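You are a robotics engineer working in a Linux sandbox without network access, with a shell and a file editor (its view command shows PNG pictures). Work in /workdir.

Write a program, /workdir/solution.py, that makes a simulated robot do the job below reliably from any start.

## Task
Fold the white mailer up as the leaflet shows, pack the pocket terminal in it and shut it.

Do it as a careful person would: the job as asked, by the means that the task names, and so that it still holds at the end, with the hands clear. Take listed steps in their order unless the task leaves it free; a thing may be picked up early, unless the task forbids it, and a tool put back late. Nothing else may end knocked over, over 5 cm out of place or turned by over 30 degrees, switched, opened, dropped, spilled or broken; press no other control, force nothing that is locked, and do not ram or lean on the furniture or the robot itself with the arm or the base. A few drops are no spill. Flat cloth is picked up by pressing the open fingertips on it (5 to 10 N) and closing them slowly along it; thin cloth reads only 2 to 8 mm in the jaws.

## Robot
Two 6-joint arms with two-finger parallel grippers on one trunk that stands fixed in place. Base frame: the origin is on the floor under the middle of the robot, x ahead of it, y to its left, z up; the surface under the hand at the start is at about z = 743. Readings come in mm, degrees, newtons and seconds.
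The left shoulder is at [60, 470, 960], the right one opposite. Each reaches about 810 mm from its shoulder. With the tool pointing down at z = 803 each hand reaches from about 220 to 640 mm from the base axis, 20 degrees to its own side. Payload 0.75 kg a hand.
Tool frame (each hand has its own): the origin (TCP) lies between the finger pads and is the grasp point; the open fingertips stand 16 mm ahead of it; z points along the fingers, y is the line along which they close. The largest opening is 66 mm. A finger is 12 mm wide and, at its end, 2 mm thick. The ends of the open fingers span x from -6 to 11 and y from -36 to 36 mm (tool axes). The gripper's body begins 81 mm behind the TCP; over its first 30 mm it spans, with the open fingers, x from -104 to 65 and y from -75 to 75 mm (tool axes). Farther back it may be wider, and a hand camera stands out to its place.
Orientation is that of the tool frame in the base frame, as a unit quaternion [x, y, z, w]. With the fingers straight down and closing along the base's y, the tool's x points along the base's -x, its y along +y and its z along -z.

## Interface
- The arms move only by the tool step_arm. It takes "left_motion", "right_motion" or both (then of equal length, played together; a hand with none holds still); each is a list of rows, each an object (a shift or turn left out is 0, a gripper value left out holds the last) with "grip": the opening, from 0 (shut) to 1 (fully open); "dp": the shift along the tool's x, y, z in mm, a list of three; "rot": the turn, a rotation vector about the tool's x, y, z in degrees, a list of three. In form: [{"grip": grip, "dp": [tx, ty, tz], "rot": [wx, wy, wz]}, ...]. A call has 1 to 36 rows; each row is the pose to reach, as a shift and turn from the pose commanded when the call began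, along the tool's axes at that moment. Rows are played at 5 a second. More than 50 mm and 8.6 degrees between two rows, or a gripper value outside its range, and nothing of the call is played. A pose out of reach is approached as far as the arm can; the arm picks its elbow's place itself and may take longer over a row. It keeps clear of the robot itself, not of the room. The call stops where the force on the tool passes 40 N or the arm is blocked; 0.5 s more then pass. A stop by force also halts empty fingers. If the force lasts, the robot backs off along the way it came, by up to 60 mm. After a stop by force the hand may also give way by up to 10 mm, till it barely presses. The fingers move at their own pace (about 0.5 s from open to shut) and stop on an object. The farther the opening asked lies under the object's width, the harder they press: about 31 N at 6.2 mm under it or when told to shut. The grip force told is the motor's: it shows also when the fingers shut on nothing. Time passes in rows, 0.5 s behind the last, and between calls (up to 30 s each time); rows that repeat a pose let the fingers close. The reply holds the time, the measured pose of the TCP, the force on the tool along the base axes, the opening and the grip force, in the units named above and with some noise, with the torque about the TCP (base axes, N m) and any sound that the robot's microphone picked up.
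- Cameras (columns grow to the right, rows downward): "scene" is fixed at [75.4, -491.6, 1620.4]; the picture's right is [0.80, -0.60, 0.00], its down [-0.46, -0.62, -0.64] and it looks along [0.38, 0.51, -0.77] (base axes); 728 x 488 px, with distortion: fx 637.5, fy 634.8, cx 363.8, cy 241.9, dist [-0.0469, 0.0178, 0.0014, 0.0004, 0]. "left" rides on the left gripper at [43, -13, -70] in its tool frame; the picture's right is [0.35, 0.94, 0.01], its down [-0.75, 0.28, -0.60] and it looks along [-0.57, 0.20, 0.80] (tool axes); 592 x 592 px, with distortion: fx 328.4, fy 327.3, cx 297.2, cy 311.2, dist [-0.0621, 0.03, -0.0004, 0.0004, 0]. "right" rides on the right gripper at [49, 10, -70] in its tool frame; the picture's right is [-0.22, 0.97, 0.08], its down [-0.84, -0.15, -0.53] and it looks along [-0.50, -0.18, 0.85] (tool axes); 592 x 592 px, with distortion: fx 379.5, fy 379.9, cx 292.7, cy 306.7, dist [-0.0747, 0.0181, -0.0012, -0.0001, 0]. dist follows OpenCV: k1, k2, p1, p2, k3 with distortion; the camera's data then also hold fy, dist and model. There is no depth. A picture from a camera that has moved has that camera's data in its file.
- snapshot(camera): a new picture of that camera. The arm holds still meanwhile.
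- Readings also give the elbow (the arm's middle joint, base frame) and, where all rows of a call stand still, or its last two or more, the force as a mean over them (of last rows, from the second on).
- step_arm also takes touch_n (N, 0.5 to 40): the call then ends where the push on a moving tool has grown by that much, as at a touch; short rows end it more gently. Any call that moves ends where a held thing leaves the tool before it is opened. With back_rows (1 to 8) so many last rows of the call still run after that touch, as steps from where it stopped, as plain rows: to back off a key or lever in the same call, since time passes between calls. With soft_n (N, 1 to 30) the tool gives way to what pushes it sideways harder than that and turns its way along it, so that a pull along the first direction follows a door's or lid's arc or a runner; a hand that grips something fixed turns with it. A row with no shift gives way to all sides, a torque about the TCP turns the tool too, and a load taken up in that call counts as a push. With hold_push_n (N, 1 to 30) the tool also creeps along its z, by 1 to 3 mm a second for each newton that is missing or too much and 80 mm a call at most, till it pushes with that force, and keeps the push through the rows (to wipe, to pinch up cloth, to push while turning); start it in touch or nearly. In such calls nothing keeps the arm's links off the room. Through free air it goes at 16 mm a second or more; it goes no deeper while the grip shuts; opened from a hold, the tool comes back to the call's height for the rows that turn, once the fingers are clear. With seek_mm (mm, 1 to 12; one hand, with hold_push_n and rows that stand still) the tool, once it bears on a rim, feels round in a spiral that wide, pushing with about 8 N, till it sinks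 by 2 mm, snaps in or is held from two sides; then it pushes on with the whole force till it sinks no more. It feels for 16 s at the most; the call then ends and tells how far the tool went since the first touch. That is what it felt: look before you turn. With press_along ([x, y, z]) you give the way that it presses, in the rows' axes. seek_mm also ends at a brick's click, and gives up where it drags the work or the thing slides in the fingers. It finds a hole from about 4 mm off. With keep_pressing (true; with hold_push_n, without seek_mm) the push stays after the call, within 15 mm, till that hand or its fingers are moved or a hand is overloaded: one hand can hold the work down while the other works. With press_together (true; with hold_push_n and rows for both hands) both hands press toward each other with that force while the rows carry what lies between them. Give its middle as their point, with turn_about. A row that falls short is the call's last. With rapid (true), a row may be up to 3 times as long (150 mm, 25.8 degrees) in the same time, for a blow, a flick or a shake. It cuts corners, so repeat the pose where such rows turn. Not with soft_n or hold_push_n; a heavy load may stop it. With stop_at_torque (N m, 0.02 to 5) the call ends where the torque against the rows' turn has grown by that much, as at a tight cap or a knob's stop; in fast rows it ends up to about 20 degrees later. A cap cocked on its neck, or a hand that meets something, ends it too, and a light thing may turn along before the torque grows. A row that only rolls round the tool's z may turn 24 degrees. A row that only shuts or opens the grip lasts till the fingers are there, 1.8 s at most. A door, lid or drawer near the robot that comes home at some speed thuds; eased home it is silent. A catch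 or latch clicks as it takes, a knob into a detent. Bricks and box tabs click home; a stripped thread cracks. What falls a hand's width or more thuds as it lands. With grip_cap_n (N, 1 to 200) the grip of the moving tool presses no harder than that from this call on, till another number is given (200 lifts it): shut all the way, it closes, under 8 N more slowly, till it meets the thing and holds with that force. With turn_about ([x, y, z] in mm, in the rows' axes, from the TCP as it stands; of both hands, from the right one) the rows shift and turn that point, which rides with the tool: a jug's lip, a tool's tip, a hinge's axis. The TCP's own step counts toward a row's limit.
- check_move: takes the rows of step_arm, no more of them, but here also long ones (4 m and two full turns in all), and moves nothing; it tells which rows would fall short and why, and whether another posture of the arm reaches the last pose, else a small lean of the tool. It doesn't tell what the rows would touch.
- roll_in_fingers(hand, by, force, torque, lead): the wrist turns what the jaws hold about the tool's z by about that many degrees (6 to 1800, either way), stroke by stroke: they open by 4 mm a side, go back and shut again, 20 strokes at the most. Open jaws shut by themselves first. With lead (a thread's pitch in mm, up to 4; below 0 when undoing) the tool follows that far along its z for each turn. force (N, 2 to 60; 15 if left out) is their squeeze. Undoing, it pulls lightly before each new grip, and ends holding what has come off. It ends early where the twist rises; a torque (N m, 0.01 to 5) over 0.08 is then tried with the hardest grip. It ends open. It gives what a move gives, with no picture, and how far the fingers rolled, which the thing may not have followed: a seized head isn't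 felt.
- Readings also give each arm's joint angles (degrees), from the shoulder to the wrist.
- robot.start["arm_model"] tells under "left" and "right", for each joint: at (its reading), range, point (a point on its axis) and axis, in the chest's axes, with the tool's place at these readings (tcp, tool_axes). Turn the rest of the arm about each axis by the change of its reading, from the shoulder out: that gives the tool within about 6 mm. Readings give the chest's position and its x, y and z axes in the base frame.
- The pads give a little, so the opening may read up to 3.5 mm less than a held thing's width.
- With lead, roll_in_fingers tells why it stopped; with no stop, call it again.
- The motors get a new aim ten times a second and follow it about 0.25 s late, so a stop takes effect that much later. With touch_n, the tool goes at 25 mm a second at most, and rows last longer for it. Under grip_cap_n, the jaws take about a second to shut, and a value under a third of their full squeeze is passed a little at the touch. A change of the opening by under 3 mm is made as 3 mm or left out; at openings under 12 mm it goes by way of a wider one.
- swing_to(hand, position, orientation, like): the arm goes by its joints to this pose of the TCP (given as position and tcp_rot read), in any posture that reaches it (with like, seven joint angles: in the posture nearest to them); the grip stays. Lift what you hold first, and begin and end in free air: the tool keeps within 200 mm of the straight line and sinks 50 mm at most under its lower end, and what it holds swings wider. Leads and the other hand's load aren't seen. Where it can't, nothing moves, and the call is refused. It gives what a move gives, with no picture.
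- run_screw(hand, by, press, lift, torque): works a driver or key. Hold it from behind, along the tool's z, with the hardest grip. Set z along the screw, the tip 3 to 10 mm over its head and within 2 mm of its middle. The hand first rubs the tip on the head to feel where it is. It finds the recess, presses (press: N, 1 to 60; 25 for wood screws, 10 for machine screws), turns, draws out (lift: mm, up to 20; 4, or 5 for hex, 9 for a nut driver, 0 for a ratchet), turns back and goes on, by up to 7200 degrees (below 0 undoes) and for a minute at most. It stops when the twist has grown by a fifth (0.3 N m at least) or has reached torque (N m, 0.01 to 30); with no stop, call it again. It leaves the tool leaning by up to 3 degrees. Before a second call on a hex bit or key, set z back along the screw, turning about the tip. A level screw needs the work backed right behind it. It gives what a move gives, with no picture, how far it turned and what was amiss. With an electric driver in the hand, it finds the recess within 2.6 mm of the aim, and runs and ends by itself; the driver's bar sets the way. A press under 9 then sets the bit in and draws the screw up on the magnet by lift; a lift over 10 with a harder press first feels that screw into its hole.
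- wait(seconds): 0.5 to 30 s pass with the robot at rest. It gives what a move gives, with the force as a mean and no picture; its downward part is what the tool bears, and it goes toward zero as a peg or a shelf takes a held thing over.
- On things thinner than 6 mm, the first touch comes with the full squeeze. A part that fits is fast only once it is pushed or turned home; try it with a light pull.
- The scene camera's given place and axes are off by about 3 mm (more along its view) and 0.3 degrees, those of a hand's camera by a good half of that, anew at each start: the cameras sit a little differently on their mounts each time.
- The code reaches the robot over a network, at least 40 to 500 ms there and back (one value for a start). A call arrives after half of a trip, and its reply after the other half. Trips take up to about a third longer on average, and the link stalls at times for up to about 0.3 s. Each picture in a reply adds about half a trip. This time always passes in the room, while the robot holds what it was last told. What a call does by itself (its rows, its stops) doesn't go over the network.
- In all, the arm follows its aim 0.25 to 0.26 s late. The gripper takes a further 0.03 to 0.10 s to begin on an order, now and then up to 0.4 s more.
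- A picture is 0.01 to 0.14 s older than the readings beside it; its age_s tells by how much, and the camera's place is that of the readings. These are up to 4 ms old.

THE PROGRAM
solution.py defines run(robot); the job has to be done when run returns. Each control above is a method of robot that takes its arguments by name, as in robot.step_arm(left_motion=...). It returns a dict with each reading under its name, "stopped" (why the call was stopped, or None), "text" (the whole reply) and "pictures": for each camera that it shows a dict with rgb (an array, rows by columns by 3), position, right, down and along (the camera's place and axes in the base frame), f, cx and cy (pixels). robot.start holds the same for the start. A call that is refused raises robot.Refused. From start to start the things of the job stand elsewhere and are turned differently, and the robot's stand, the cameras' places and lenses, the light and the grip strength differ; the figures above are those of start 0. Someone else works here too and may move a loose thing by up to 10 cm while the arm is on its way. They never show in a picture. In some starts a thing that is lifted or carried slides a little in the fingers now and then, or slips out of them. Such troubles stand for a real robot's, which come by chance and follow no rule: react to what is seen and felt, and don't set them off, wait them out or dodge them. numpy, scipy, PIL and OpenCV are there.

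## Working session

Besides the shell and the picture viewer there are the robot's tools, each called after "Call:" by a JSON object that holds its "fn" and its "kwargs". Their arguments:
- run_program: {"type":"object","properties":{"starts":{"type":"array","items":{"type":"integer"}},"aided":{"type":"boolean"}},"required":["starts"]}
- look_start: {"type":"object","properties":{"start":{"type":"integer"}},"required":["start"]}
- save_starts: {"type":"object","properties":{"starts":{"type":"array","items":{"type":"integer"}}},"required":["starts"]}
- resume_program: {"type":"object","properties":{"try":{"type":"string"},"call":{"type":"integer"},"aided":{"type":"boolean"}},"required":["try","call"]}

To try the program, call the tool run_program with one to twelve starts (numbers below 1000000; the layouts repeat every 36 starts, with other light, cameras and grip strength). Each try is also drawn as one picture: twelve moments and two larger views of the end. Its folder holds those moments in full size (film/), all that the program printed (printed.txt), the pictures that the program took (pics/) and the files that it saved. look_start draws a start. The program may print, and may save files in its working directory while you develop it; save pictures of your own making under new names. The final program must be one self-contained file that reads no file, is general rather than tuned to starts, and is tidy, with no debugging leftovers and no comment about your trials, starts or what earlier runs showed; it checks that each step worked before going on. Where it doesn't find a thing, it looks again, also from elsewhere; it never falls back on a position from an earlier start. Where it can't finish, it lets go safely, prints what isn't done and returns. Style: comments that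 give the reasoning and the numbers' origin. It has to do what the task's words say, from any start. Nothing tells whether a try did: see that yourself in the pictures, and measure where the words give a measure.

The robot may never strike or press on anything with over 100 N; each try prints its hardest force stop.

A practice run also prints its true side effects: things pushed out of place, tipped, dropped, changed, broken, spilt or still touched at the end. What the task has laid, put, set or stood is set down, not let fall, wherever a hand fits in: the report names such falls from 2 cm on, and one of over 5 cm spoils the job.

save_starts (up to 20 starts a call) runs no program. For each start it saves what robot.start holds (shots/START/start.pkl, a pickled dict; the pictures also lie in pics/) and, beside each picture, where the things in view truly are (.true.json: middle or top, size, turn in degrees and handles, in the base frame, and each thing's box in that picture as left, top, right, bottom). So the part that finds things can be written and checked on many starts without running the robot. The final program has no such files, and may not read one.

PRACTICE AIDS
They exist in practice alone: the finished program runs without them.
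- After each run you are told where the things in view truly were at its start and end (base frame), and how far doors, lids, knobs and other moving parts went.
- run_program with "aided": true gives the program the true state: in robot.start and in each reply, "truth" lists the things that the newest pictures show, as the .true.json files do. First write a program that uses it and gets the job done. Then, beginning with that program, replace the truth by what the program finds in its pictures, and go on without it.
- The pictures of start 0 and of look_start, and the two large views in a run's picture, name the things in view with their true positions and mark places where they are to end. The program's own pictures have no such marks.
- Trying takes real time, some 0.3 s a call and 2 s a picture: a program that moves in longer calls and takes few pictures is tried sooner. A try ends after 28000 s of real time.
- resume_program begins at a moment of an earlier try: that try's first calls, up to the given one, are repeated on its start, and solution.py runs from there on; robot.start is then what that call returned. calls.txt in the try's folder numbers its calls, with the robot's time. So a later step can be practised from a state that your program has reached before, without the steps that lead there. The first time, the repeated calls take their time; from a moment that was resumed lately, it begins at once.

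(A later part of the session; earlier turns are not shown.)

```bash
cd /workdir && cat src/f_job.py
```

```text
# ----------------------------------------------------------------------------------- the job

NOMINAL_TABLE = 740.  # only a first guess; the height is measured on the blank
# Leans and camera sides like those of the work, so that the calibration holds where it is needed.
SURVEY_POSTURES = ((lean(45, -20), TO_FRONT), (lean(40, -10), UP), (lean(20), OUT))
WORK_POSTURES = ((lean(8), TO_FRONT), (lean(50, 35), UP), (lean(15), IN), *SURVEY_POSTURES)
# The hand may lean along the terminal freely, but across it only till a finger nears the table.
GRASP_STYLES = sorted(product((0, 180), (0, 15, 30, 42), (0, -12, 12)),
                      key=lambda style: style[1] + 3 * abs(style[2]))
GRASP_HEIGHT = 14.
LID_UPRIGHT = 5.  # the lid's angle while its wings and flap are folded


class Unfinished(Exception):
    """A step has failed in all its attempts."""


class Job:
    def __init__(self, robot):
        self.rig = Rig(robot)
        self.mailer = Mailer((0, 0, WORK_YAW), NOMINAL_TABLE)  # not seen yet
        self.hands = {side: Hand(side, self) for side in SIDES}
        self.room = self.work_place = self.terminal = None
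        self.sightings = []

    def headroom(self, points):
        """Roughly how near points come to the table, the platform, the mailer or other things."""
        height = points[:, 2] - self.mailer.table
        card = apply(self.mailer.frame, folded(self.mailer.panel_frames(), FACE, FACE_PANEL))
        gaps = [height, np.maximum(points[:, 0] - PLATFORM_FRONT, points[:, 2] - PLATFORM_TOP),
                cdist(points, card).min(1)]
        if self.room:  # the only tall thing nearby is the leaflet, and it leans back by 35 degrees
            gaps.append(self.room.clearance(points) + .7 * height)
        return np.min(gaps)

    def attempt(self, goal, step, attempts=4):
        """Repeat step(attempt) till it reports success; after a setback the hands let go first."""
        for attempt in range(attempts):
            try:
                if step(attempt):
                    return
            except Setback as setback:
                print(f'{goal}: {setback}')
                self.withdraw()
        raise Unfinished(goal)

    def withdraw(self):
        for hand in self.hands.values():
            hand.withdraw()

    # ---- looking

    def overviews(self):
        """Views that together cover the table within reach."""
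        for hand in self.hands.values():
            self.rig.park(hand.arm)
        yield self.rig.picture(self.rig.stand)
        for side, y in product((RIGHT, LEFT), (100, 330)):
            yield self.hands[side].view((440, -side * y), UP, TO_FRONT, 280)

    def calibrate_on_blank(self, postures):
        """Look at the flat blank in several postures, and fit the arms, the blank and the table."""
        mailer, views, sightings = self.mailer, [], []
        for side in (RIGHT, LEFT):
            self.rig.park(self.hands[-side].arm)
            views += [self.hands[side].view(apply(mailer.frame, FACE.mean(0)), *posture)
                      for posture in postures]
        self.rig.park(self.hands[LEFT].arm)
        views.append(self.rig.picture(self.rig.stand))
        for view in views:
            _, place = spot_blank(view, mailer.table, mailer.place[2] + np.arange(-12, 13, 4))
            camera = inverse(planar(*place, mailer.table)) @ view.camera()
            sightings.append(sight_blank(view, camera, rest=len(self.sightings)))
        sightings = list(filter(None, sightings))
        if len(sightings) < len(views) / 2:
            raise Setback('the blank does not show clearly')
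        mailer.place, mailer.table = calibrate([*self.rig.arms.values(), self.rig.stand],
                                               self.sightings + sightings, mailer.table)
        self.sightings += sightings
        return views

    def survey(self, _):
        """Find the blank, the terminal and the bare table, and choose where to fold."""
        mailer, views = self.mailer, list(self.overviews())
        score, mailer.place = max((spot_blank(view, mailer.table) for view in views), key=itemgetter(0))
        if score < .4:
            raise Setback('the blank is not in sight')
        more_views = self.calibrate_on_blank(SURVEY_POSTURES)
        self.find_terminal(views[1:] + more_views)
        self.room = Room(views + more_views, mailer, self.terminal)
        self.work_place = self.room.work_place()
        return True

    def find_terminal(self, views):
        for view in views:
            score, place = spot_terminal(view, self.mailer.table)
            if score > .72:  # other things reach 0.6 at most
                self.terminal = place
                return
        raise Setback('the terminal is not in sight')

    def look(self, expected=None):
        """Measure the mailer's place and folds; `expected` names the folds that may have changed."""
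        for _ in range(2):
            before = self.mailer.place.copy()
            middle = apply(self.mailer.frame, (0, 15, 0))
            views = [hand.view(middle) for hand in self.hands.values()]
            found = track(self.mailer, views + [self.rig.picture(self.rig.stand)], expected or {})
            if found and np.linalg.norm((self.mailer.place - before)[:2]) < 40:
                return
            if not found:
                track(self.mailer, list(self.overviews()), expected or {})
        raise Setback('the mailer does not show clearly')

    # ---- making room

    def choose_grasp(self, routes):
        """The hand and the most upright grasp that can carry the terminal along one of the routes."""
        for style, side in product(GRASP_STYLES, (RIGHT, LEFT)):
            hand = self.hands[side]
            pick = [hand.at_terminal(self.terminal, style, GRASP_HEIGHT, OPEN, back=back)
                    for back in (130, 0)]
            if hand.arm.posture(pick, margin=6) is not None:
                for route in routes(side):
                    aims = pick + [hand.at_terminal(place, style, z, 0) for place, z in route]
                    if hand.arm.posture(aims, margin=6) is not None:
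                        return hand, style, route, aims
        raise Setback('the terminal is out of reach')

    def carry_terminal(self, routes):
        """Pick the terminal up and set it down; routes(side) yields lists of places and heights."""
        self.find_terminal(self.overviews())
        hand, style, route, aims = self.choose_grasp(routes)
        self.rig.park(self.hands[-hand.side].arm)

        def at(place, z, opening, rows=1, back=0.):
            return hand.at_terminal(place, style, z, opening, rows, back)

        def check_grip():
            if abs(hand.arm.width - TERMINAL[1]) > 5:
                raise Setback('the terminal is not in the jaws')

        # The jaws clear the terminal by 4 mm a side, so look again from right above it.
        hand.swing(*aims)
        for back in (90, 60):
            hand.move(at(self.terminal, GRASP_HEIGHT, OPEN, 2, back))
            self.find_terminal([self.rig.picture(hand.arm)])
        hand.move(*[at(self.terminal, GRASP_HEIGHT, OPEN, 3, back) for back in (60, 25, 0)],
                  at(self.terminal, GRASP_HEIGHT, 0, 4))
        check_grip()
        *way, (place, height) = route
        hand.move(at(self.terminal, way[0][1], 0, 3), *[at(*stop, 0, 2) for stop in way])
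        check_grip()
        hand.move(at(place, height + 15, 0, 3), at(place, height - 2, 0, 4), at(place, height, 63, 3),
                  at(place, height + 25, 63, 4), *[at(*stop, OPEN) for stop in way[::-1]],
                  at(way[0][0], 150, OPEN))
        self.terminal = place

    def park_terminal(self, _):
        places = self.room.parking_places(self.terminal, self.mailer, self.work_place)

        def routes(side):  # 35 mm of lift clears the small parts on the table
            own = [place for place in places if place[1] * side < 0]
            return ([(place + (0, 0, turn), GRASP_HEIGHT + lift) for lift in (35, 0)]
                    for place, turn in product(own[:30], (0, 180)))

        if places:
            self.carry_terminal(routes)
            self.find_terminal(self.overviews())
            self.look()
        return not self.room.parking_places(self.terminal, self.mailer, self.work_place)

    def push_blank(self, failed, _):
        """Make one push; `failed` lists the pushes that went wrong since the blank last moved."""
        if failed:
            self.look()
        before = self.mailer.place
        if off_line(before) > 12:
            shoulders = np.array([arm.shoulder for arm in self.rig.arms.values()])
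            side, push, places = plan_push(self.room, before, self.terminal, shoulders, failed)
            failed.append(push)
            self.rig.park(self.hands[-side].arm)
            self.hands[side].push(push, places)
            self.mailer.place = places[-1]
            self.look()
            if abs(self.mailer.place - before).max() > 5:
                failed.clear()
        return off_line(self.mailer.place) <= 12

    # ---- folding

    def fold(self, goal, moves, angles):
        """Make moves(attempt) till a look shows them done; `angles` maps panels to (usual, least)."""
        def step(attempt):
            if attempt:
                self.look(usual)
            if not (attempt and reached()):
                moves(attempt)
                self.look(usual)
            return reached()

        def reached():
            return all((self.mailer.fold[name] - least) * np.sign(angle) >= 0
                       for name, (angle, least) in angles.items())

        usual = {name: angle for name, (angle, _) in angles.items()}
        self.attempt(goal, step)

    def grip(self, side):
        """The hand that holds the mailer by its front wall, at the work place."""
        hand = self.hands[side]
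        hand.grip_front_wall()
        hand.carry_mailer(self.work_place)
        return hand

    def raise_wall(self, end, _):
        worker, holder = self.hands[-end], self.hands[end]
        holder.hold_floor()
        worker.lift_ear(end)
        worker.raise_wall(end, holder, self.work_place)

    def crease_wall(self, end, attempt):
        holder = self.hands[RIGHT]
        if end == FRONT:
            holder.hold_behind_front_wall()
        else:  # the lid sweeps over the whole floor
            holder.hold_side_flap(28)
        # Both walls get to about 145 degrees; behind the back wall the stretched arm gives more.
        self.hands[LEFT].crease_wall(end, {BACK: 146, FRONT: 140}[end] + 4 * attempt)
        holder.lift_off()

    def fold_ears(self, side, attempt):
        self.hands[-side].hold_side_flap(22)
        for end in (BACK, FRONT):
            if self.mailer.fold['ear', side, end] < 75:
                self.hands[side].fold_ear(end, 150 + 5 * attempt)
        self.hands[-side].lift_off()

    def raise_side(self, side, _):
        holder = self.grip(-side)
        self.hands[side].raise_side(holder)
        holder.release_front_wall()

    def lock_side(self, side, _):
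        holder = self.grip(-side)
        if self.mailer.fold['wall', BACK] < 85:  # else its ear's corner stands above the side wall
            self.hands[side].right_back_wall()
        self.hands[side].roll_side()
        holder.release_front_wall()

    def open_lid(self, attempt):
        holder = self.grip(RIGHT)
        self.hands[LEFT].bend_lid_back(-65 - 5 * attempt)
        holder.release_front_wall()

    def pack(self, _):
        def routes(side):  # in from the side and in front of the lid, 25 mm above the walls
            stops = ((230 * side, -45, 95), (0, -45, 95), (0, 0, 85), (0, 0, GRASP_HEIGHT + CARD))
            return ([(place_of(self.mailer.frame @ planar(x, y, turn)), z) for x, y, z in stops]
                    for turn in (0, 180))

        self.carry_terminal(routes)
        self.look()
        return True

    def fold_flap(self, attempt):
        self.hands[LEFT].pinch_lid(LID_UPRIGHT)
        # A flap folded further would no longer press on the front wall, which keeps the lid shut.
        self.hands[RIGHT].fold_flap(LID_UPRIGHT, 115 + 5 * attempt)
        self.hands[LEFT].release_lid(LID_UPRIGHT)

    def fold_wings(self, _):
        """One hand holds the lid for the first wing; the other, on that wing, for the second."""
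        side = LEFT if self.mailer.fold['wing', LEFT] > 45 else RIGHT
        first, second = self.hands[side], self.hands[-side]
        second.pinch_lid(LID_UPRIGHT)
        first.fold_wing(LID_UPRIGHT)
        second.release_lid(LID_UPRIGHT)
        second.fold_wing(LID_UPRIGHT)
        second.release_wing(LID_UPRIGHT)
        first.release_wing(LID_UPRIGHT)

    def shut(self, _):
        self.hands[LEFT].back_up()
        self.hands[RIGHT].tuck_in()
        self.hands[LEFT].leave_back()

    def do(self):
        self.attempt('finding the mailer and the terminal', self.survey)
        self.attempt('putting the terminal aside', self.park_terminal)
        self.attempt('bringing the blank between the hands', partial(self.push_blank, []), 14)
        self.attempt('measuring the blank', lambda _: self.calibrate_on_blank(WORK_POSTURES))
        for end in (BACK, FRONT):
            self.fold('raising the long walls', partial(self.raise_wall, end), {('wall', end): (55, 35)})
        for end, least in ((FRONT, 78), (BACK, 83)):
            self.fold('standing the long walls upright', partial(self.crease_wall, end),
                      {('wall', end): (86, least)})
        for side in SIDES:
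            self.fold('folding the ears in', partial(self.fold_ears, side),
                      {('ear', side, end): (86, 70) for end in (BACK, FRONT)})
        for side in SIDES:
            self.fold('raising the side walls', partial(self.raise_side, side),
                      {('outer', side): (44, 33)})
        for side in (RIGHT, LEFT):
            self.fold('locking the side walls', partial(self.lock_side, side),
                      {('outer', side): (90, 83), ('top', side): (90, 45), ('inner', side): (90, 45)})
        self.fold('making way for the terminal', self.open_lid, {'lid': (-28, -21)})
        self.attempt('packing the terminal', self.pack)
        self.fold('folding the tuck flap', self.fold_flap, {'flap': (58, 42)})
        self.fold('folding the wings in', self.fold_wings, {('wing', side): (97, 80) for side in SIDES})
        self.fold('lowering the lid', lambda _: self.hands[LEFT].crease_lid(), {'lid': (46, 35)})
        self.fold('shutting the lid', self.shut, {'lid': (90, 87), 'flap': (90, 70)})


def run(robot):
    job = Job(robot)
    try:
        job.do()
        print('Done: the terminal is in the folded mailer, and its lid is shut.')
    except Unfinished as goal:
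        print(f'Not done: {goal}, and all that comes after it.')
```

```bash
cd /workdir && cat src/c_vision.py; cat dev/tail.py dev/b.py dev/x.py
```

```text
# ------------------------------------------------------------------------------------ vision

class View:
    """One picture with its camera, and its pixels sorted into card, table and dark things."""

    def __init__(self, picture, arm):
        self.lens, self.arm, self.q = picture, arm, arm.q
        axes = np.array([picture['right'], picture['down'], picture['along']], float).T
        self.mount = inverse(arm.tool(arm.q)) @ pose(Rotation.from_matrix(axes).as_matrix(),
                                                     picture['position'])
        # White things are always in view, and they are the reddest: they set exposure and cast.
        rgb = cv2.GaussianBlur(np.asarray(picture['rgb'], np.float32), (0, 0), .8)
        red = rgb[..., 0]
        self.rgb = rgb / np.median(rgb[red >= np.percentile(red, 90)], axis=0)
        self.red = self.rgb[..., 0]
        # The table is green to blue, the robot nearly black.
        self.table = self.rgb[..., 1:].max(-1) * .85 - self.red > .07
        self.card = (self.red > .45) & ~self.table
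        dark = (~self.card & ~self.table).astype(np.uint8)
        self.dark = cv2.dilate(cv2.erode(dark, disc(3)), disc(7)) > 0
        self.evidence = self.card.astype(np.float32) - self.table

    @cached_property
    def edges(self):
        """For each of eight directions, how near each pixel is to an edge that runs so (0 to 1)."""
        smooth = cv2.GaussianBlur(self.red, (0, 0), .6) * 125  # slopes in thousandths of white
        across, down = cv2.Sobel(smooth, -1, 1, 0), cv2.Sobel(smooth, -1, 0, 1)
        running, reach = atan2(across, -down), 3.5 if self.q is None else 6
        nearness = np.zeros((8, *smooth.shape), np.float32)
        for slope, worth in ((22, .75), (50, 1)):  # faint edges may be the card's ribs
            found = cv2.Canny(np.int16(across), np.int16(down), slope * .6, slope, L2gradient=True)
            for k, layer in enumerate(nearness):
                others = (found == 0) | (abs(wrap(2 * running - 45 * k)) > 45)
                distance = cv2.distanceTransform(np.uint8(others), cv2.DIST_L2, 3)
                np.maximum(layer, worth * (1 - distance / reach), out=layer)
        return np.moveaxis(nearness, 0, -1)

    def camera(self, error=None):
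        """The camera's true pose, given the errors of its arm's readings."""
        error = self.arm.error if error is None else error
        return self.arm.true_tool(self.q, error) @ self.mount @ nudge(error[-6:])

    def pixels(self, points, camera=None):
        """Columns and rows of points; those beside or behind the lens get a pixel far outside."""
        local = apply(inverse(self.camera() if camera is None else camera), points)
        depth = np.maximum(local[..., 2], 1)
        x, y = local[..., 0] / depth, local[..., 1] / depth
        k1, k2, p1, p2, k3 = self.lens['dist']
        r = x * x + y * y
        radial = 1 + r * (k1 + r * (k2 + r * k3))
        column = self.lens['f'] * (x * radial + 2 * p1 * x * y + p2 * (r + 2 * x * x))
        row = self.lens['fy'] * (y * radial + p1 * (r + 2 * y * y) + 2 * p2 * x * y)
        pixels = np.stack([column + self.lens['cx'], row + self.lens['cy']], -1)
        return np.where(((r < 2.5) & (depth > 1))[..., None], pixels, -999.)

    def from_above(self, image, points):
        """An image of this view, resampled on a grid of points; it is 0 where it has none."""
        return cv2.remap(image.astype(np.float32), self.pixels(points).astype(np.float32), None,
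                         cv2.INTER_LINEAR)

    def bare(self, points):
        """Which points of a grid show the table's very tint; other blue things are 0.05 off it."""
        table = self.from_above(cv2.erode(self.table.astype(np.uint8), disc(1)), points) > .99
        if not table.any():
            return table
        rgb = self.from_above(self.rgb, points)
        tint = rgb / (rgb.sum(-1, keepdims=True) + 1e-6)
        return table & (np.linalg.norm(tint - np.median(tint[table], axis=0), axis=-1) < .03)


def disc(radius):
    return cv2.getStructuringElement(cv2.MORPH_ELLIPSE, (2 * radius + 1, 2 * radius + 1))


def lookup(image, pixels, beyond=0, *layer):
    column, row = np.rint(pixels[..., 0]).astype(int), np.rint(pixels[..., 1]).astype(int)
    inside = (column >= 0) & (row >= 0) & (column < image.shape[1]) & (row < image.shape[0])
    return np.where(inside, image[(row * inside, column * inside, *layer)], beyond)


def best_match(points, scores, yaws):
    """The best of the maps scores(yaw), which lie centred on a grid: score and x, y, yaw."""
    best = (-np.inf, 0, 0, 0)
    for yaw in yaws:
        scored = scores(yaw)
        _, score, _, (column, row) = cv2.minMaxLoc(scored)
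        border = (len(points) - len(scored)) // 2
        best = max(best, (score, *points[row + border, column + border, :2], yaw))
    return best[0], vec(*best[1:])


def slide(image, template):
    return cv2.matchTemplate(image, template.astype(np.float32), cv2.TM_CCORR)


def spot_blank(view, table, yaws=range(-180, 180, 5)):
    """The share of the flat blank that fits in one view, and roughly where that is."""
    around = grid(np.arange(-300, 301, 6), np.arange(-300, 301, 6))
    points = grid(np.arange(-150, 1000, 6), np.arange(-700, 850, 6), table)
    image = view.from_above(view.evidence, points)

    def scores(yaw):  # card inside the outline, and table in a band around it
        distance = off_blank(around @ rot(z=yaw))
        inside, band = distance < 0, (distance > 0) & (distance < 25)
        return slide(image, (inside / inside.sum() - band / band.sum()) / 2)
    return best_match(points, scores, yaws)


# A camera's pose in the flat blank's frame, with the matrix that turns an error of that pose into
# standard deviations; `rest` numbers the place where the blank lay.
Sighting = namedtuple('Sighting', 'view camera whitener rest')


def sight_blank(view, camera, rest):
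    """Fit a camera's pose to the flat blank's rim, beginning at a guess; None if it won't fit."""
    rim, outward = EDGE[RIM] + [0, 0, CARD / 2], EDGE_NORMAL[RIM]
    for reach in (40, 24, 12, 6, 3, 3):  # pixels searched to either side of the expected edge
        pixels = view.pixels(rim, camera)
        along = view.pixels(rim + np.cross(outward, (0, 0, 1)), camera) - pixels
        normal = along[:, ::-1] * [1, -1] / (np.linalg.norm(along, axis=1)[:, None] + 1e-9)
        offsets = np.arange(-reach - 1, reach + 1.1, .5)
        line = pixels[:, None] + normal[:, None] * offsets[:, None]
        red = map_coordinates(view.red, [line[..., 1], line[..., 0]], order=1, cval=np.nan)
        fall = np.nan_to_num(red[:, :-2] - red[:, 2:])
        fall *= lookup(view.table, line[:, 1:-1] + 5 * normal[:, None])
        peak = np.clip(fall.argmax(1), 1, fall.shape[1] - 2)
        before, at, after = (fall[np.arange(len(peak)), peak + k] for k in (-1, 0, 1))
        between = np.clip((before - after) / (before - 2 * at + after - 1e-9) / 2, -1, 1)
        edge = pixels + normal * (offsets[peak + 1] + between / 2)[:, None]
        found = (at > .06) & ~lookup(view.dark, edge, True)
        if found.sum() < 50:
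            return None

        def misses(six):
            miss = view.pixels(rim[found], camera @ nudge(six)) - edge[found]
            return np.r_[(miss * normal[found]).sum(1), six * .002 * reach]
        fit = least_squares(misses, np.zeros(6), loss='cauchy', f_scale=reach / 6)
        camera = camera @ nudge(fit.x)
    if (abs(fit.fun) < 1).sum() < .6 * (~lookup(view.dark, pixels, True)).sum():
        return None
    # Half a pixel for the edges, plus the play of the joints that no calibration takes out.
    spread = np.linalg.inv(fit.jac.T @ fit.jac) * .5 ** 2 + np.diag([.1 ** 2] * 3 + [.4 ** 2] * 3)
    return Sighting(view, camera, np.linalg.inv(np.linalg.cholesky(spread)), rest)


def calibrate(arms, sightings, table):
    """Fit the arms' errors to all sightings; gives the blank's last place and the table's height.

    The readings are off by several degrees, which is 10 to 20 mm at the fingertips. The blank is
    a large flat target of known shape, so a few views in different postures bring that to 1 mm.
    """
    places = {s.rest: place_of(s.view.camera() @ inverse(s.camera)) for s in sightings}
    guess = [arm.error for arm in arms] + list(places.values()) + [[table]]
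    cuts = np.cumsum([len(part) for part in guess])

    def misses(values):
        parts = dict(zip(arms + list(places), np.split(values, cuts)))
        return np.concatenate(
            [parts[arm] / arm.ERROR_SIZE for arm in arms]
            + [s.whitener @ difference(planar(*parts[s.rest], values[-1]) @ s.camera,
                                       s.view.camera(parts[s.view.arm])) for s in sightings])

    fit = least_squares(misses, np.concatenate(guess), x_scale='jac', ftol=1e-3)
    if abs(fit.fun).max() > 12:
        raise Setback('the views of the blank disagree')
    for arm, error in zip(arms, np.split(fit.x, cuts)):
        arm.error = error
    return fit.x[-4:-1], fit.x[-1]


def agreement(mailer, views, places, fold):
    """How well the mailer so folded fits the views, at each place: in all, and for its length.

    An edge in plain sight gains where the picture has one like it, and loses where it has none.
    A face loses where the picture shows table.
    """
    frames, places = mailer.panel_frames(fold), np.atleast_2d(places)
    edge, face = folded(frames, EDGE, EDGE_PANEL), folded(frames, FACE, FACE_PANEL)
    onward = folded(frames, EDGE + np.cross(EDGE_NORMAL, (0, 0, 1)), EDGE_PANEL)
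    shows = ~EDGE_IS_CREASE | (abs(vec(0, *fold.values()))[EDGE_PANEL] > 25)
    matched, length, bare = 0, 1, 0
    for view in views:
        camera = view.camera()
        eye = apply(inverse(planar(*places.mean(0), mailer.table)), camera[:3, 3])
        seen = shows & unhidden(frames, edge, eye)
        here, there, faces = (view.pixels(placed(places, points, mailer.table), camera)
                              for points in (edge[seen], onward[seen], face[::2]))
        across, down = np.moveaxis(there - here, -1, 0)
        direction = np.rint(atan2(down, across) / 22.5).astype(int) % 8
        weight = np.minimum(np.hypot(across, down), 1) * ~lookup(view.dark, here, True)
        matched = matched + (weight * lookup(view.edges, here, 0, direction)).sum(1)
        length, bare = length + weight.sum(1), bare + lookup(view.table, faces).sum(1)
    return matched - .35 * length - bare, matched / length


def track(mailer, views, expected):
    """Fit the mailer's place and folds to the views, and tell whether they fit well.

    `expected` holds the angles that some creases have if the last moves did what they should.
    """
    def slid(place, fold, *rounds):
        for step, count in rounds:  # a turn of 0.4 degrees moves the outer panels by 1 mm
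            steps = np.array(list(product(range(-count, count + 1), repeat=3))) * step * (1, 1, .4)
            parts = np.array_split(place + steps, 1 + len(steps) // 400)
            scores = np.concatenate([agreement(mailer, views, part, fold)[0] for part in parts])
            place = place + steps[scores.argmax()]
        return place

    def bent(place, fold, name, angles):  # a crease keeps its angle unless the views speak against it
        def merit(trial):
            return agreement(mailer, views, place, trial)[0][0] - .4 * abs(trial[name] - fold[name]) ** .5
        return max(({**fold, name: angle} for angle in (fold[name], *angles)), key=merit)

    def first_fit(share, rounds):
        fold = {name: angle + share * (expected.get(name, angle) - angle)
                for name, angle in mailer.fold.items()}
        place = slid(mailer.place, fold, *rounds, (2, 2))
        for name in expected:
            low, high = sorted((mailer.fold[name], expected[name]))
            fold = bent(place, fold, name, np.arange(low - 20, high + 21, 4))
        return agreement(mailer, views, place, fold)[0][0], place, fold

    # Close by first, then as far as someone else may have moved it.
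    for rounds, least in (([(4, 4)], .66), ([(9, 13), (4, 2)], .55)):
        _, place, fold = max((first_fit(share, rounds) for share in (1, .5, 0)[:1 + 2 * bool(expected)]),
                             key=itemgetter(0))
        for changes in (np.arange(-48, 33, 5), (-3, -2, -1, 1, 2, 3)):
            for name in fold:
                fold = bent(place, fold, name, fold[name] + vec(*changes))
            place = slid(place, fold, (1.2, 2), (.4, 2))
        mailer.quality = agreement(mailer, views, place, fold)[1][0]
        if mailer.quality > least:
            mailer.place, mailer.fold = place, fold
            return True
    return False


TERMINAL = vec(140, 58, 27)  # length, width, height


def off_terminal(place, points):
    """How far points lie outside of the footprint of a terminal at this place."""
    return (abs(apply(inverse(planar(*place)), points)[..., :2]) - TERMINAL[:2] / 2).max(-1)


def terminal_face(points):
    """The terminal's face as brightness: white with a dark screen and five rows of three keys."""
    def block(x, y, half_x, half_y):
        return np.clip(.5 - np.maximum(abs(x) - half_x, abs(y) - half_y) / 2, 0, 1)
    x, y = points[..., 0], points[..., 1]
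    row, column = np.clip(np.rint((x + 34.7) / 12.15), -2, 2), np.clip(np.rint(y / 15.5), -1, 1)
    return (.4 + .6 * block(x, y, *TERMINAL[:2] / 2) - .85 * block(x - 27, y, 27, 23.5)
            - .7 * block(x + 34.7 - 12.15 * row, y - 15.5 * column, 4.3, 6.5))


def spot_terminal(view, table):
    """How well the terminal's face correlates with a view (1 at best), and its x, y and yaw."""
    def search(xs, ys, yaws):
        span = np.arange(-78, 78.1, xs[1] - xs[0])
        points, around = grid(xs, ys, table + TERMINAL[2]), grid(span, span)
        shown = np.float32(view.from_above(np.ones_like(view.red), points) > .99)
        image = view.from_above(view.rgb.min(-1) - .4, points) * shown

        def scores(yaw):  # only the part of the face that is in the picture counts
            local = around @ rot(z=yaw)
            inside = (abs(local[..., :2]) < TERMINAL[:2] / 2).all(-1)
            face, weights = terminal_face(local), inside / inside.sum()
            share = np.maximum(slide(shown, weights), .01)

            def mean(picture, pattern=1.):
                return slide(picture, pattern * weights) / share
            seen, drawn = mean(image), mean(shown, face)
            # The floor under the picture's variance keeps plain surfaces from matching.
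            spread = (mean(image ** 2) - seen ** 2 + .08 ** 2) * (mean(shown, face ** 2) - drawn ** 2)
            return (share > .65) * (mean(image, face) - seen * drawn) / np.sqrt(abs(spread) + 1e-6)
        return best_match(points, scores, yaws)

    _, (x, y, yaw) = search(np.arange(100, 850, 3.), np.arange(-650, 700, 3.), range(-180, 180, 6))
    span = np.arange(-84, 84.1, .5)
    return search(x + span, y + span, yaw + np.arange(-4, 4.1))

# ================================================================= dev tail
import pickle, io, time, traceback
np.set_printoptions(precision=1, suppress=True, linewidth=200)
class _P(pickle.Pickler):
    def persistent_id(s,o):
        if isinstance(o,type) and globals().get(o.__name__) is o and o.__module__==Job.__module__: return o.__name__
        if isinstance(o,View): return 'None'
        if o is _ROBOT[0] and o is not None: return 'ROBOT'
class _U(pickle.Unpickler):
    def persistent_load(s,k): return None if k=='None' else _ROBOT[0] if k=='ROBOT' else globals()[k]
_ROBOT=[None];LOG=[];J=[None];TRUTH={}
def _dumps(o): f=io.BytesIO();_P(f).dump(o);return f.getvalue()
def _loads(b): return _U(io.BytesIO(b)).load()
_call=Rig.call
def _logged(self,control,**a):
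    r=_call(self,control,**a);k=dict(r)
    k['pictures']={c:{**p,'rgb':cv2.imencode('.jpg',np.asarray(p['rgb']),[cv2.IMWRITE_JPEG_QUALITY,96,cv2.IMWRITE_JPEG_SAMPLING_FACTOR,cv2.IMWRITE_JPEG_SAMPLING_FACTOR_444])[1]} for c,p in r.get('pictures',{}).items()}
    if k['pictures']:
        for t in r.get('truth',[]): TRUTH[t['name'].replace('white mailer ','')]=dict(t,n=len(LOG))
    LOG.append(dict(control=control,r=k,state=_dumps(J[0]),where=[f.name for f in traceback.extract_stack()[-9:-1]]))
    extra=[l for l in r['text'].split('\n') if not l.startswith(('time_s','left_','right_','chest','taken','stops so far','stopped in','left joints','right joints'))]
    if extra: print('  !!',len(LOG),extra)
    return r
Rig.call=_logged
def tname(n):
    S={-1:'left',1:'right'};E={-1:'front',1:'back'}
    if n=='lid': return 'lid'
    if n=='flap': return 'tuck flap'
    return {'wall':lambda:E[n[1]]+' wall','outer':lambda:S[n[1]]+' outer wall','top':lambda:S[n[1]]+' wall top','inner':lambda:S[n[1]]+' inner wall','wing':lambda:S[n[1]]+' lid wing','ear':lambda:S[n[1]]+' '+E[n[2]]+' ear'}[n[0]]()
def abbr(n): return ''.join(w[0] for w in tname(n).split()).upper()
def folds(f): return ' '.join(f'{abbr(n)}={a:.0f}' for n,a in f.items() if abs(a)>1.5)
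def true_folds(T=TRUTH): return {n:T[tname(n)]['now'] for n in NAMES[1:] if tname(n) in T}
def true_place(T=TRUTH):
    m=T['white mailer'];return vec(*m['centre'][:2],m['yaw'])
OFFSET=[None]
_track=globals().get('track')
def track(m,views,expected):
    "real tracker, compared with the truth; the truth takes over where AID is set"
    ok=_track(m,views,expected) if _track else True
    j=J[0];n0=[i for i,l in enumerate(LOG) if l['r']['pictures']][-len(views)]
    T={k:v for k,v in TRUTH.items() if v['n']>=n0};tf=true_folds(T)
    p=fine_place(T)+getattr(j,'offset',0) if 'white mailer' in T else m.place
    bad={n:a for n,a in tf.items() if abs(a-m.fold[n])>6}
    print(len(LOG),'T',np.round(m.place).astype(int),'q%.0f'%(100*m.quality),*([m.place-p] if abs(m.place-p).max()>2 else []),' '.join(f'{abbr(n)}={a:.0f}'+(f'({tf[n]:.0f})' if n in bad else '') for n,a in m.fold.items() if abs(a-LAST.get(n,0))>4.5 or n in bad),'LOST'*(not ok),'TILT'*(T.get('white mailer',{}).get('tilt',0)>3))
    LAST.update({n:a for n,a in m.fold.items() if abs(a-LAST.get(n,0))>4.5})
    if AID: m.place=p;m.fold.update({**({} if _track else expected),**tf});return True
    return ok
_look=Job.look
def look(j,e=None): j.expected=e or {};return _look(j,e)
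Job.look=look
LAST={};AID=False
def fine_place(T):
    p=true_place(T);Y=[p[2]]
    for n,d in(('left outer wall',-90),('back wall',0)):
        if n in T: a=T[n]['axis'];Y.append(wrap(atan2(a[1],a[0])+d))
    return vec(*p[:2],np.mean(Y))
_cal=Job.calibrate_on_blank
def _calib(j,postures):
    v=_cal(j,postures)
    if 'white mailer' in TRUTH: j.offset=(j.mailer.place-fine_place(TRUTH))*[1,1,0];print(len(LOG),'cal',j.mailer.place,j.offset[:2],'%.1f'%(j.mailer.table-TRUTH['white mailer']['foot_top_z'][0]),len(j.sightings))
    return v
Job.calibrate_on_blank=_calib
def sh(j,s,tag=''):
    a=j.rig.arms[s];B=inverse(j.mailer.frame)
    print(len(LOG),tag,a.name[0],'aim',(B@a.aim.pose)[:3,3],'err',(B@a.tip())[:3,3]-(B@a.aim.pose)[:3,3],'F',np.round(B[:3,:3]@a.force),'w',a.width)
def tr(j,*cams,tag=''):
    n0=len(LOG)
    for c in cams or ('scene',): j.rig.call('snapshot',camera={-1:'left',1:'right'}.get(c,c))
    p=true_place();m=TRUTH['white mailer']
    print(len(LOG),' t',tag,apply(inverse(j.mailer.frame),m['centre']+getattr(j,'offset',0)),'%.0f'%wrap(p[2]-j.mailer.place[2]),'tilt',m['tilt'],' '.join(f'{abbr(n)}={a:.0f}'+'?'*(TRUTH[tname(n)]['n']<n0) for n,a in true_folds().items() if abs(a)>1.5))
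_print=print
def print(*a):
    import re
    _print(re.sub(r'stopped in row (\d+).*limit at (\d+) N.*',r'row \1 \2N',' '.join(map(str,a))))
def run(robot):
    _ROBOT[0]=robot;t0=time.process_time()
    J[0]=j=_loads(STATE) if 'STATE' in globals() else Job(robot)
    for t in robot.start.get('truth',[]): TRUTH[t['name'].replace('white mailer ','')]=dict(t,n=-1)
    try: main(j)
    except Unfinished as e: print(len(LOG),'UNFINISHED',e)
    except Exception: print(traceback.format_exc()[-700:])
    finally: pickle.dump(LOG,open('log.pkl','wb'));print('cpu %.0f'%(time.process_time()-t0))
def steps(j,first=0,last=99):
    "run the numbered top-level steps of Job.do"
    att=Job.attempt;k=[-1]
    def attempt(self,goal,step,*a):
        k[0]+=1;self.stage=k[0]
        if first<=k[0]<=last:
            Job.attempt=att
            try: att(self,goal,step,*a)
            finally: Job.attempt=attempt
    Job.attempt=attempt;j.do();Job.attempt=att
# b.py exp [try-prefix log-number]: build solution.py = src + dev tail + experiment;  b.py final: src only
import sys,glob,pickle
s=''.join(open(f).read() for f in sorted(glob.glob('/workdir/src/*.py')))
if sys.argv[1]!='final': s+=open('/workdir/dev/tail.py').read()+''.join(open(f'/workdir/dev/{e}.py').read() for e in sys.argv[1].split('+'))
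if len(sys.argv)>2:
    d=sorted(glob.glob(f'/workdir/runs/{sys.argv[2]}*'))[0];log=pickle.load(open(d+'/log.pkl','rb'));k=int(sys.argv[3]) or len(log)
    last=int(open(d+'/calls.txt').read().strip().split('\n')[-1].split()[0])
    s+=f'\nSTATE={log[k-1]["state"]!r}\n';print(d,'call',k+last-len(log))
open('/workdir/solution.py','w').write(s);compile(s,'s','exec')
def main(j):
    j.look({('wall',1):55,('wall',-1):55});steps(j,6)
```

```bash
cd /workdir/dev && cat g.py l.py tk.py v.py dry.py s.py ed.py; ls ../tries* 2>/dev/null | tail -5; ls ..
```

```text
# offline clearance checks on the real source
from s import *
from scipy.spatial import ConvexHull
from scipy.optimize import nnls
import itertools
exec('def tname'+open('/workdir/dev/tail.py').read().split('def tname')[1].split('def true_folds')[0])
def bx(x,y,z): return np.array(list(itertools.product(x,y,z)),float)
_H={}
def hand_parts(side,op):
    if (side,op) in _H: return _H[side,op]
    w=op/2;P={}
    for s in(1,-1):
        P['t%+d'%s]=np.vstack([bx((-2,8),(w,w+2.5),(16,)),bx((-7,11.6),(w,w+9),(4,))])*[1,s,1]
        P['f%+d'%s]=np.vstack([bx((-7,11.6),(w,w+9),(4,)),bx((-21,22),(w,w+28),(-30,)),bx((-28,28),(w+2,w+31),(-42,-52))])*[1,s,1]
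        P['c%+d'%s]=bx((-21,21),(w+5,w+30),(-52,-72))*[1,s,1]
    P['rail']=bx((-21,21),(-79,79),(-71,-98));P['cam']=bx((20,65),(-30,5),(-68,-95))*[1,-side,1]
    P['motor']=bx((-38,30),(-35,35),(-86,-140));P['d405']=bx((-112,-35),(-23,23),(-95,-140));P['wrist']=bx((-32,32),(-36,36),(-140,-225))
    _H[side,op]={k:(v-TIP[:3,3],np.unique(np.round(ConvexHull(v-TIP[:3,3]).equations,5),axis=0)) for k,v in P.items()};return _H[side,op]
class R0:
    start=start(0)
j=Job(R0);j.arms=j.rig.arms;j.mailer.place=vec(360,25,-90);A=lambda s,at,w,c,*a,**k:j.hands[s].aim(at,w,vec(*c),*a,**k)
AB={abbr(n):n for n in NAMES[1:]}
_F,_FP=sample_faces(8);PTS=np.r_[_F,EDGE];PP=np.r_[_FP,EDGE_PANEL]
def hd(A,B):
    if np.linalg.norm(np.maximum(0,np.maximum(A.min(0)-B.max(0),B.min(0)-A.max(0))))>40: return 40.
    M=np.vstack([np.hstack([A.T,-B.T]),1e4*np.r_[np.ones(len(A)),np.zeros(len(B))],1e4*np.r_[np.zeros(len(A)),np.ones(len(B))]])
    return nnls(M,vec(0,0,0,1e4,1e4),maxiter=2000)[1]
def world(side,aim):
    W={k:apply(aim.pose,v[0]) for k,v in hand_parts(side,aim.opening).items()};a=j.arms[side];q=a.joints(aim.pose)
    W['fore']=bx((-30,30),(-45,45),(0,300))@(rot(z=q[0])@rot(y=q[1]+q[2])).T+a.chain(q)[1][2];return W,q
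def gaps(side,aim,fold={},plat=True):
    m=j.mailer;fr=m.panel_frames({AB.get(k,k):v for k,v in fold.items()});P=apply(inverse(aim.pose)@m.frame,folded(fr,PTS,PP));G={}
    for k,(v,E) in hand_parts(side,aim.opening).items():
        d=(P@E[:,:3].T+E[:,3]).max(1);o=np.full(len(NAMES),99.);np.minimum.at(o,PP,d)
        for i,n in enumerate(NAMES): G[k,'B' if i==0 else abbr(n)]=o[i]
        G[k,'table']=apply(aim.pose,v)[:,2].min()-m.table
    if plat:
        for k,v in world(side,aim)[0].items(): G[k,'plat']=hd(v,bx((-200,175),(-605,605),(813,833)))
    return G
def ck(l=None,r=None,tag='',lim=10,**fold):
    o=[str(tag)]
    for s,a in((-1,l),(1,r)):
        if a: q=j.arms[s].joints(a.pose);o+=['LR'[s>0]+str(np.round(q).astype(int))+'!'*(not j.arms[s].allows(q))]+[f'{k}/{n}={d:.0f}' for (k,n),d in gaps(s,a,fold).items() if d<(lim if k[0] not in'tf' else 2)]
    if l and r:
        for k,v in world(-1,l)[0].items():
            for n,w in world(1,r)[0].items():
                d=hd(v,w)
                if d<25: o.append(f'l.{k}/r.{n}={d:.0f}')
    print(*o)
def render(l=None,r=None,views=((0,90),(90,0),(0,0),(-40,30)),sc=.8,W=400,**fold):
    m=j.mailer;fr=m.panel_frames({AB.get(k,k):v for k,v in fold.items()});ims=[]
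    S=[((255,255,255),[apply(fr[i],[(x,y,z) for z in(0,1.6) for x,y in p.outline]) for i,p in enumerate(PANELS.values())])]
    for s,a,c in((-1,l,(255,140,80)),(1,r,(80,140,255))):
        if a: S.append((c,[apply(inverse(m.frame),v) for v in world(s,a)[0].values()]))
    for az,el in views:
        R=(rot(z=az)@rot(-el)).T;im=np.full((W,W,3),60,np.uint8);Z=np.full((W,W),1e9);uu,vv=np.meshgrid((np.arange(W)-W/2)/sc,(W/2-np.arange(W))/sc)
        for col,P in S:
            for v in P:
                Y=(v-[0,30,80])@R.T;H=ConvexHull(Y)
                for s,e in zip(H.simplices,H.equations):
                    if e[1]<-1e-3:
                        k=np.zeros((W,W),np.uint8);cv2.fillConvexPoly(k,(Y[s][:,[0,2]]*[sc,-sc]+W/2).astype(np.int32),1);k=k>0
                        z=np.clip(-(e[0]*uu+e[2]*vv+e[3])/e[1],Y[s,1].min(),Y[s,1].max());k&=z<Z;Z[k]=z[k];im[k]=vec(*col)*(.45+.55*abs(e[:3]@vec(.3,-.8,.5)))
        ims.append(im)
    return np.hstack(ims)
def scan(side,at,fold,op=0,lns=range(0,80,10),azs=range(-90,100,15),cas=range(-180,180,30),skip=(),n=6,finger=None):
    res=[]
    for ln in lns:
      for az in azs:
        for ca in cas:
          w=lean(ln,az);c=rot(*(w*ca))@lean(ln+90,az)
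          h=A(side,at,w,c,op,finger);q=j.arms[side].joints(h.pose)
          if not j.arms[side].allows(q): continue
          G=gaps(side,h,fold,plat=False);G={k:v*(1 if k[0][0] in 'tf' else .4) for k,v in G.items() if not(k[0][0] in 'tf' and k[1] in skip)};k=min(G,key=G.get)
          res.append((round(G[k],1),ln,az,ca,k,np.round(q)))
    for r in sorted(res,key=lambda r:-r[0])[:n]: print('   ',*r)
def best(side,steps,op=0,lns=range(0,70,10),azs=range(-60,50,15),cas=range(-180,180,30),skip=(),n=6,finger=None,sing=18):
    res=[]
    for ln in lns:
      for az in azs:
        for ca in cas:
          w=lean(ln,az);c=rot(*(w*ca))@lean(ln+90,az);H=[A(side,at,w,c,op,finger) for at,_ in steps]
          Q=np.array([j.arms[side].joints(h.pose) for h in H])
          if j.arms[side].posture(H) is None or Q[:,4].min()<sing: continue
          G={k+(i,):v*(1 if k[0][0] in 'tf' else .5) for i,(h,(_,fold)) in enumerate(zip(H,steps)) for k,v in gaps(side,h,fold).items() if not(k[0][0] in 'tf' and k[1] in skip)};k=min(G,key=G.get)
          res.append((round(G[k],1),ln,az,ca,k,np.round(Q[0]),np.round(Q[-1])))
    for r in sorted(res,key=lambda r:-r[0])[:n]: print('   ',*r)
# l.py run from to : readings of logged calls in the mailer's frame
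exec(open('s.py').read())
log=pickle.load(open(rundir(sys.argv[1])+'/log.pkl','rb'))
for i in range(int(sys.argv[2])-1,min(len(log),int(sys.argv[3]))):
    l=log[i]
    if l['control']=='snapshot' or 'view' in l['where']: continue
    j=_loads(l['state']);B=inverse(j.mailer.frame);o=[]
    for a in j.rig.arms.values(): o+=[a.name[0].upper(),np.round((B@a.aim.pose)[:3,3]).astype(int),'e',(B@a.tip())[:3,3]-(B@a.aim.pose)[:3,3],'F',np.round(B[:3,:3]@a.force).astype(int),'w%.0f'%a.width]
    print(i+1,l['control'][:4],[w for w in l['where'] if w not in('move','call','turn_joints','step','attempt','perform','swing')][-1],*o,'STOP'*bool(l['r']['stopped']))
# tk.py run [from to] [draw log numbers...]: replay the looks of a run through the tracker
exec(open('s.py').read())
def looks(r):
    L=[x for x in load(r) if 'look' in x[4] and 'overviews' not in x[4]];G=[];cur=[]
    for x in L:
        cur.append(x)
        if 'view' not in x[4]: G.append(cur);cur=[]
    return G
def draw(m,views):
    ims=[]
    for v in views:
        im=np.uint8(np.clip(v.rgb*200,0,255))[...,::-1].copy();fr=m.panel_frames();e=folded(fr,EDGE,EDGE_PANEL)
        s=unhidden(fr,e,apply(inverse(m.frame),v.camera()[:3,3]))
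        for p in v.pixels(apply(m.frame,e[s])): cv2.circle(im,tuple(np.int32(p*8)),10,(0,0,255),-1,cv2.LINE_AA,3)
        ims.append(im)
    return ims
def fine_place(T):
    p=true_place(T);Y=[p[2]]
    for n,d in(('left outer wall',-90),('back wall',0)):
        if n in T: a=T[n]['axis'];Y.append(wrap(atan2(a[1],a[0])+d))
    return vec(*p[:2],np.mean(Y))
if __name__=='__main__':
    a=sys.argv;ims=[];fold=None
    for G in looks(a[1]):
        n=G[-1][0];j=G[-1][3];m=j.mailer
        if len(a)>3 and not int(a[2])<=n<=int(a[3]): continue
        T={};[T.update(x[2]) for x in G];tf=true_folds(T);views=[x[1]() for x in G]
        if fold: m.fold=fold
        exp=getattr(j,'expected',None)
        if exp is None: exp={k:v+7 for k,v in tf.items() if abs(v-m.fold[k])>25};exp.update({k:55 for k in(('wall',1),('wall',-1)) if m.fold[k]<25 and n>90})
        t0=time.time();ok=track(m,views,exp);fold=m.fold
        print(n,ok,'q%.2f'%getattr(m,'quality',0),'%.1fs'%(time.time()-t0),m.place-fine_place(T)-j.offset if T else m.place,' '.join(f'{abbr(k)}={v:.0f}'+(f'({tf[k]:.0f})' if k in tf and abs(tf[k]-v)>3 else '' if k in tf else '?') for k,v in m.fold.items() if abs(v)>3 or abs(tf.get(k,0))>3))
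        if str(n) in a[4:]: ims+=draw(m,views)
    if ims: show(ims,3,560)
# v.py run cols width [lognumbers | camera name]  -> pics/m.png from the log's pictures
import sys,glob,pickle,cv2,os,numpy as np
sys.path.insert(0,'/workdir/dev')
from mont import mont
if os.path.exists('/workdir/pics/m.png'): os.remove('/workdir/pics/m.png')
d=sorted(glob.glob('/workdir/runs/*'))[-1] if sys.argv[1]=='-' else sorted(glob.glob(f'/workdir/runs/{sys.argv[1]}*'))[0]
log=pickle.load(open(d+'/log.pkl','rb'));ims=[];sel=sys.argv[4:]
def want(i): return any(x==str(i) or ('-' in x and int(x.split('-')[0])<=i<=int(x.split('-')[1])) for x in sel if x[0].isdigit()) or not any(x[0].isdigit() for x in sel)
cams=[x for x in sel if not x[0].isdigit()]
for i,l in enumerate(log):
    for c,p in l['r'].get('pictures',{}).items():
        if want(i+1) and (not cams or c in cams):
            a=p['rgb']; a=cv2.imdecode(a,1) if a.ndim<3 else a
            a=a[...,::-1].copy();cv2.putText(a,f"{i+1} {c}",(4,28),0,1,(0,255,255),2);ims.append(a)
print(d,len(ims));mont(ims,'/workdir/pics/m.png',int(sys.argv[2]),int(sys.argv[3]))
# dry run of all folding steps at a work place: reach, clearance to table/platform/other hand/panels, footprint
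import sys;sys.path.insert(0,'/workdir/dev')
import g,s as N,numpy as np,traceback
from s import *
W={};FOOT=[];CHECK=[True]
def where():
    w=[f.name for f in traceback.extract_stack() if f.filename=='<string>' and f.name not in('move','swing','turn_joints','park','perform','do','fold','attempt','step','<lambda>')];return w[-1] if w else ''
def note(k,d,lim):
    if d<lim: k=(where(),*k);W[k]=min(W.get(k,99),round(d))
def check(P,act):
    j=g.j;Wd={s:g.world(s,a._replace(opening=round(a.opening/6)*6))[0] for s,a in P.items()}
    for k,v in Wd[act].items():
        FOOT.append((where(),apply(inverse(j.mailer.frame),v)))
        if k[0] not in 'tf' or k=='fore': note((act,k,'table'),v[:,2].min()-j.mailer.table,10);note((act,k,'plat'),g.hd(v,g.bx((-200,175),(-605,605),(813,833))),14)
    for k,v in Wd[-1].items():
        for n,w in Wd[1].items(): note((k,n),g.hd(v,w),20)
mv=Rig.move;tj=Rig.turn_joints;COUNT={};MARG={}
def move(self,arm,aims):
    act=-1 if arm.name=='left' else 1
    for r,q in arm.route(arm.aim,arm.planned,aims):
        m=np.minimum(q-arm.LOWEST,arm.HIGHEST-q)
        if (CHECK[0] or len(CHECK)>1) and m.min()<10: note((act,'joint',int(m.argmin())+1),m.min(),10)
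        if abs(q[4])<10: note((act,'sing'),abs(q[4]),10)
        if CHECK[0]: check({act:r,-act:self.arms[-act].aim},act)
    mv(self,arm,aims)
def turn(self,arm,q):
    act=-1 if arm.name=='left' else 1
    if CHECK[0]:
        for r in np.linspace(arm.planned,q,8): check({act:arm.aim._replace(pose=arm.tool(r)@TIP),-act:self.arms[-act].aim},act)
    tj(self,arm,q)
def call(self,c,**a):
    COUNT[c]=COUNT.get(c,0)+1
    for arm in self.arms.values(): arm.q=arm.planned;arm.width=arm.aim.opening or 58
    return dict(stopped=None,text='')
def look(self,e=None):
    self.mailer.fold.update(e or {});[h.view(apply(self.mailer.frame,(0,15,0))) for h in self.hands.values()]
def attempt(self,goal,step,attempts=1):
    if goal.split()[0] in('finding','putting','bringing','measuring'): return
    try: step(0)
    except Setback as e: W['FAIL',[f.name for f in traceback.extract_tb(e.__traceback__) if f.name not in('perform','swing','move')][-1],TAG[0]]=str(e).split()[-3][0];[self.rig.park(a) for a in self.rig.arms.values()]
TAG=[''];fo=Job.fold
def fold(self,goal,moves,angles):
    TAG[0]=abbr(list(angles)[0]);fo(self,goal,moves,angles);self.mailer.fold.update({k:v[0] for k,v in angles.items()});self.mailer.place=self.work_place.copy()
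Job.fold=fold
Rig.move=move;Rig.turn_joints=turn;Rig.call=call;Rig.picture=lambda*a:None;Job.look=look;Job.attempt=attempt;Job.find_terminal=lambda*a:None
def dry(place,full=True,flat=None):
    W.clear();FOOT.clear();COUNT.clear();CHECK[0]=False
    j=g.j=Job(g.R0);j.arms=j.rig.arms;j.mailer.place=vec(*(flat or place));j.mailer.table=735;j.work_place=vec(*place);j.terminal=vec(400,-330,0)
    for a in j.arms.values(): j.rig.park(a)
    j.look();CHECK[0]=full;j.do();print(place,COUNT if full else '',' '.join(f'{"/".join(map(str,k))}={v}' for k,v in W.items()))
if __name__=='__main__':
    dry((355,25,-90))
    for n in dict(FOOT):
        P=np.vstack([p for k,p in FOOT if k==n]);low=P[P[:,2]<38]
        print(n,'leaflet %.0f'%(P[:,1]-.73*P[:,2]).max(),'' if not len(low) else 'low |x|<%.0f y %.0f..%.0f'%(abs(low[:,0]).max(),low[:,1].min(),low[:,1].max()),end='; ')
# load the real source as a namespace + helpers for offline work
import glob,pickle,json,sys,os,time
exec(''.join(open(f).read() for f in sorted(glob.glob('/workdir/src/*.py'))))
sys.path.insert(0,'/workdir/dev')
from mont import mont
np.set_printoptions(precision=1, suppress=True, linewidth=200)
def start(s): return pickle.load(open(f'/workdir/shots/{s}/start.pkl','rb'))
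def truth(s):
    T={}
    for c in ['scene','left','right']:
        for t in json.load(open(f'/workdir/shots/{s}/pics/000_{c}.true.json'))['things']: T[t['name'].replace('white mailer ','')]=t
    return T
def show(ims,cols=3,w=480):
    if os.path.exists('/workdir/pics/m.png'): os.remove('/workdir/pics/m.png')
    mont(ims,'/workdir/pics/m.png',cols,w)
def rundir(p): return sorted(glob.glob('/workdir/runs/*'))[-1] if p=='-' else sorted(glob.glob(f'/workdir/runs/{p}*'))[0]
import io,traceback
exec(open('/workdir/dev/tail.py').read().split('OFFSET=')[0])
def load(p):
    "views of a run: list of (log number, View, truth dict, job state at that time)"
    log=pickle.load(open(rundir(p)+'/log.pkl','rb'));out=[]
    for i,l in enumerate(log):
        for c,pic in l['r'].get('pictures',{}).items():
            j=_loads(l['state']);arm={'left':j.rig.arms[-1],'right':j.rig.arms[1],'scene':getattr(j.rig,'stand',None) or Stand()}[c]
            out.append((i+1,lambda pic=pic,arm=arm:View({**pic,'rgb':cv2.imdecode(pic['rgb'],1)},arm),{t['name'].replace('white mailer ',''):t for t in l['r'].get('truth',[])},j,l['where']))
    return out
def sub(p,*pairs):
    import glob
    p=p if '/' in p else glob.glob(f'/workdir/src/{p}*')[0];s=open(p).read()
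    for a,b in pairs:
        if isinstance(a,tuple):
            assert s.count(a[0])==1,(a,s.count(a[0]));i=s.index(a[0]);k=s.index(a[1],i+1) if a[1] else len(s);s=s[:i]+b+s[k:]
        else:
            assert s.count(a)==1,(a,s.count(a));s=s.replace(a,b)
    open(p,'w').write(s)
bak
dev
pics
runs
shots
solution.py
src
start0
```

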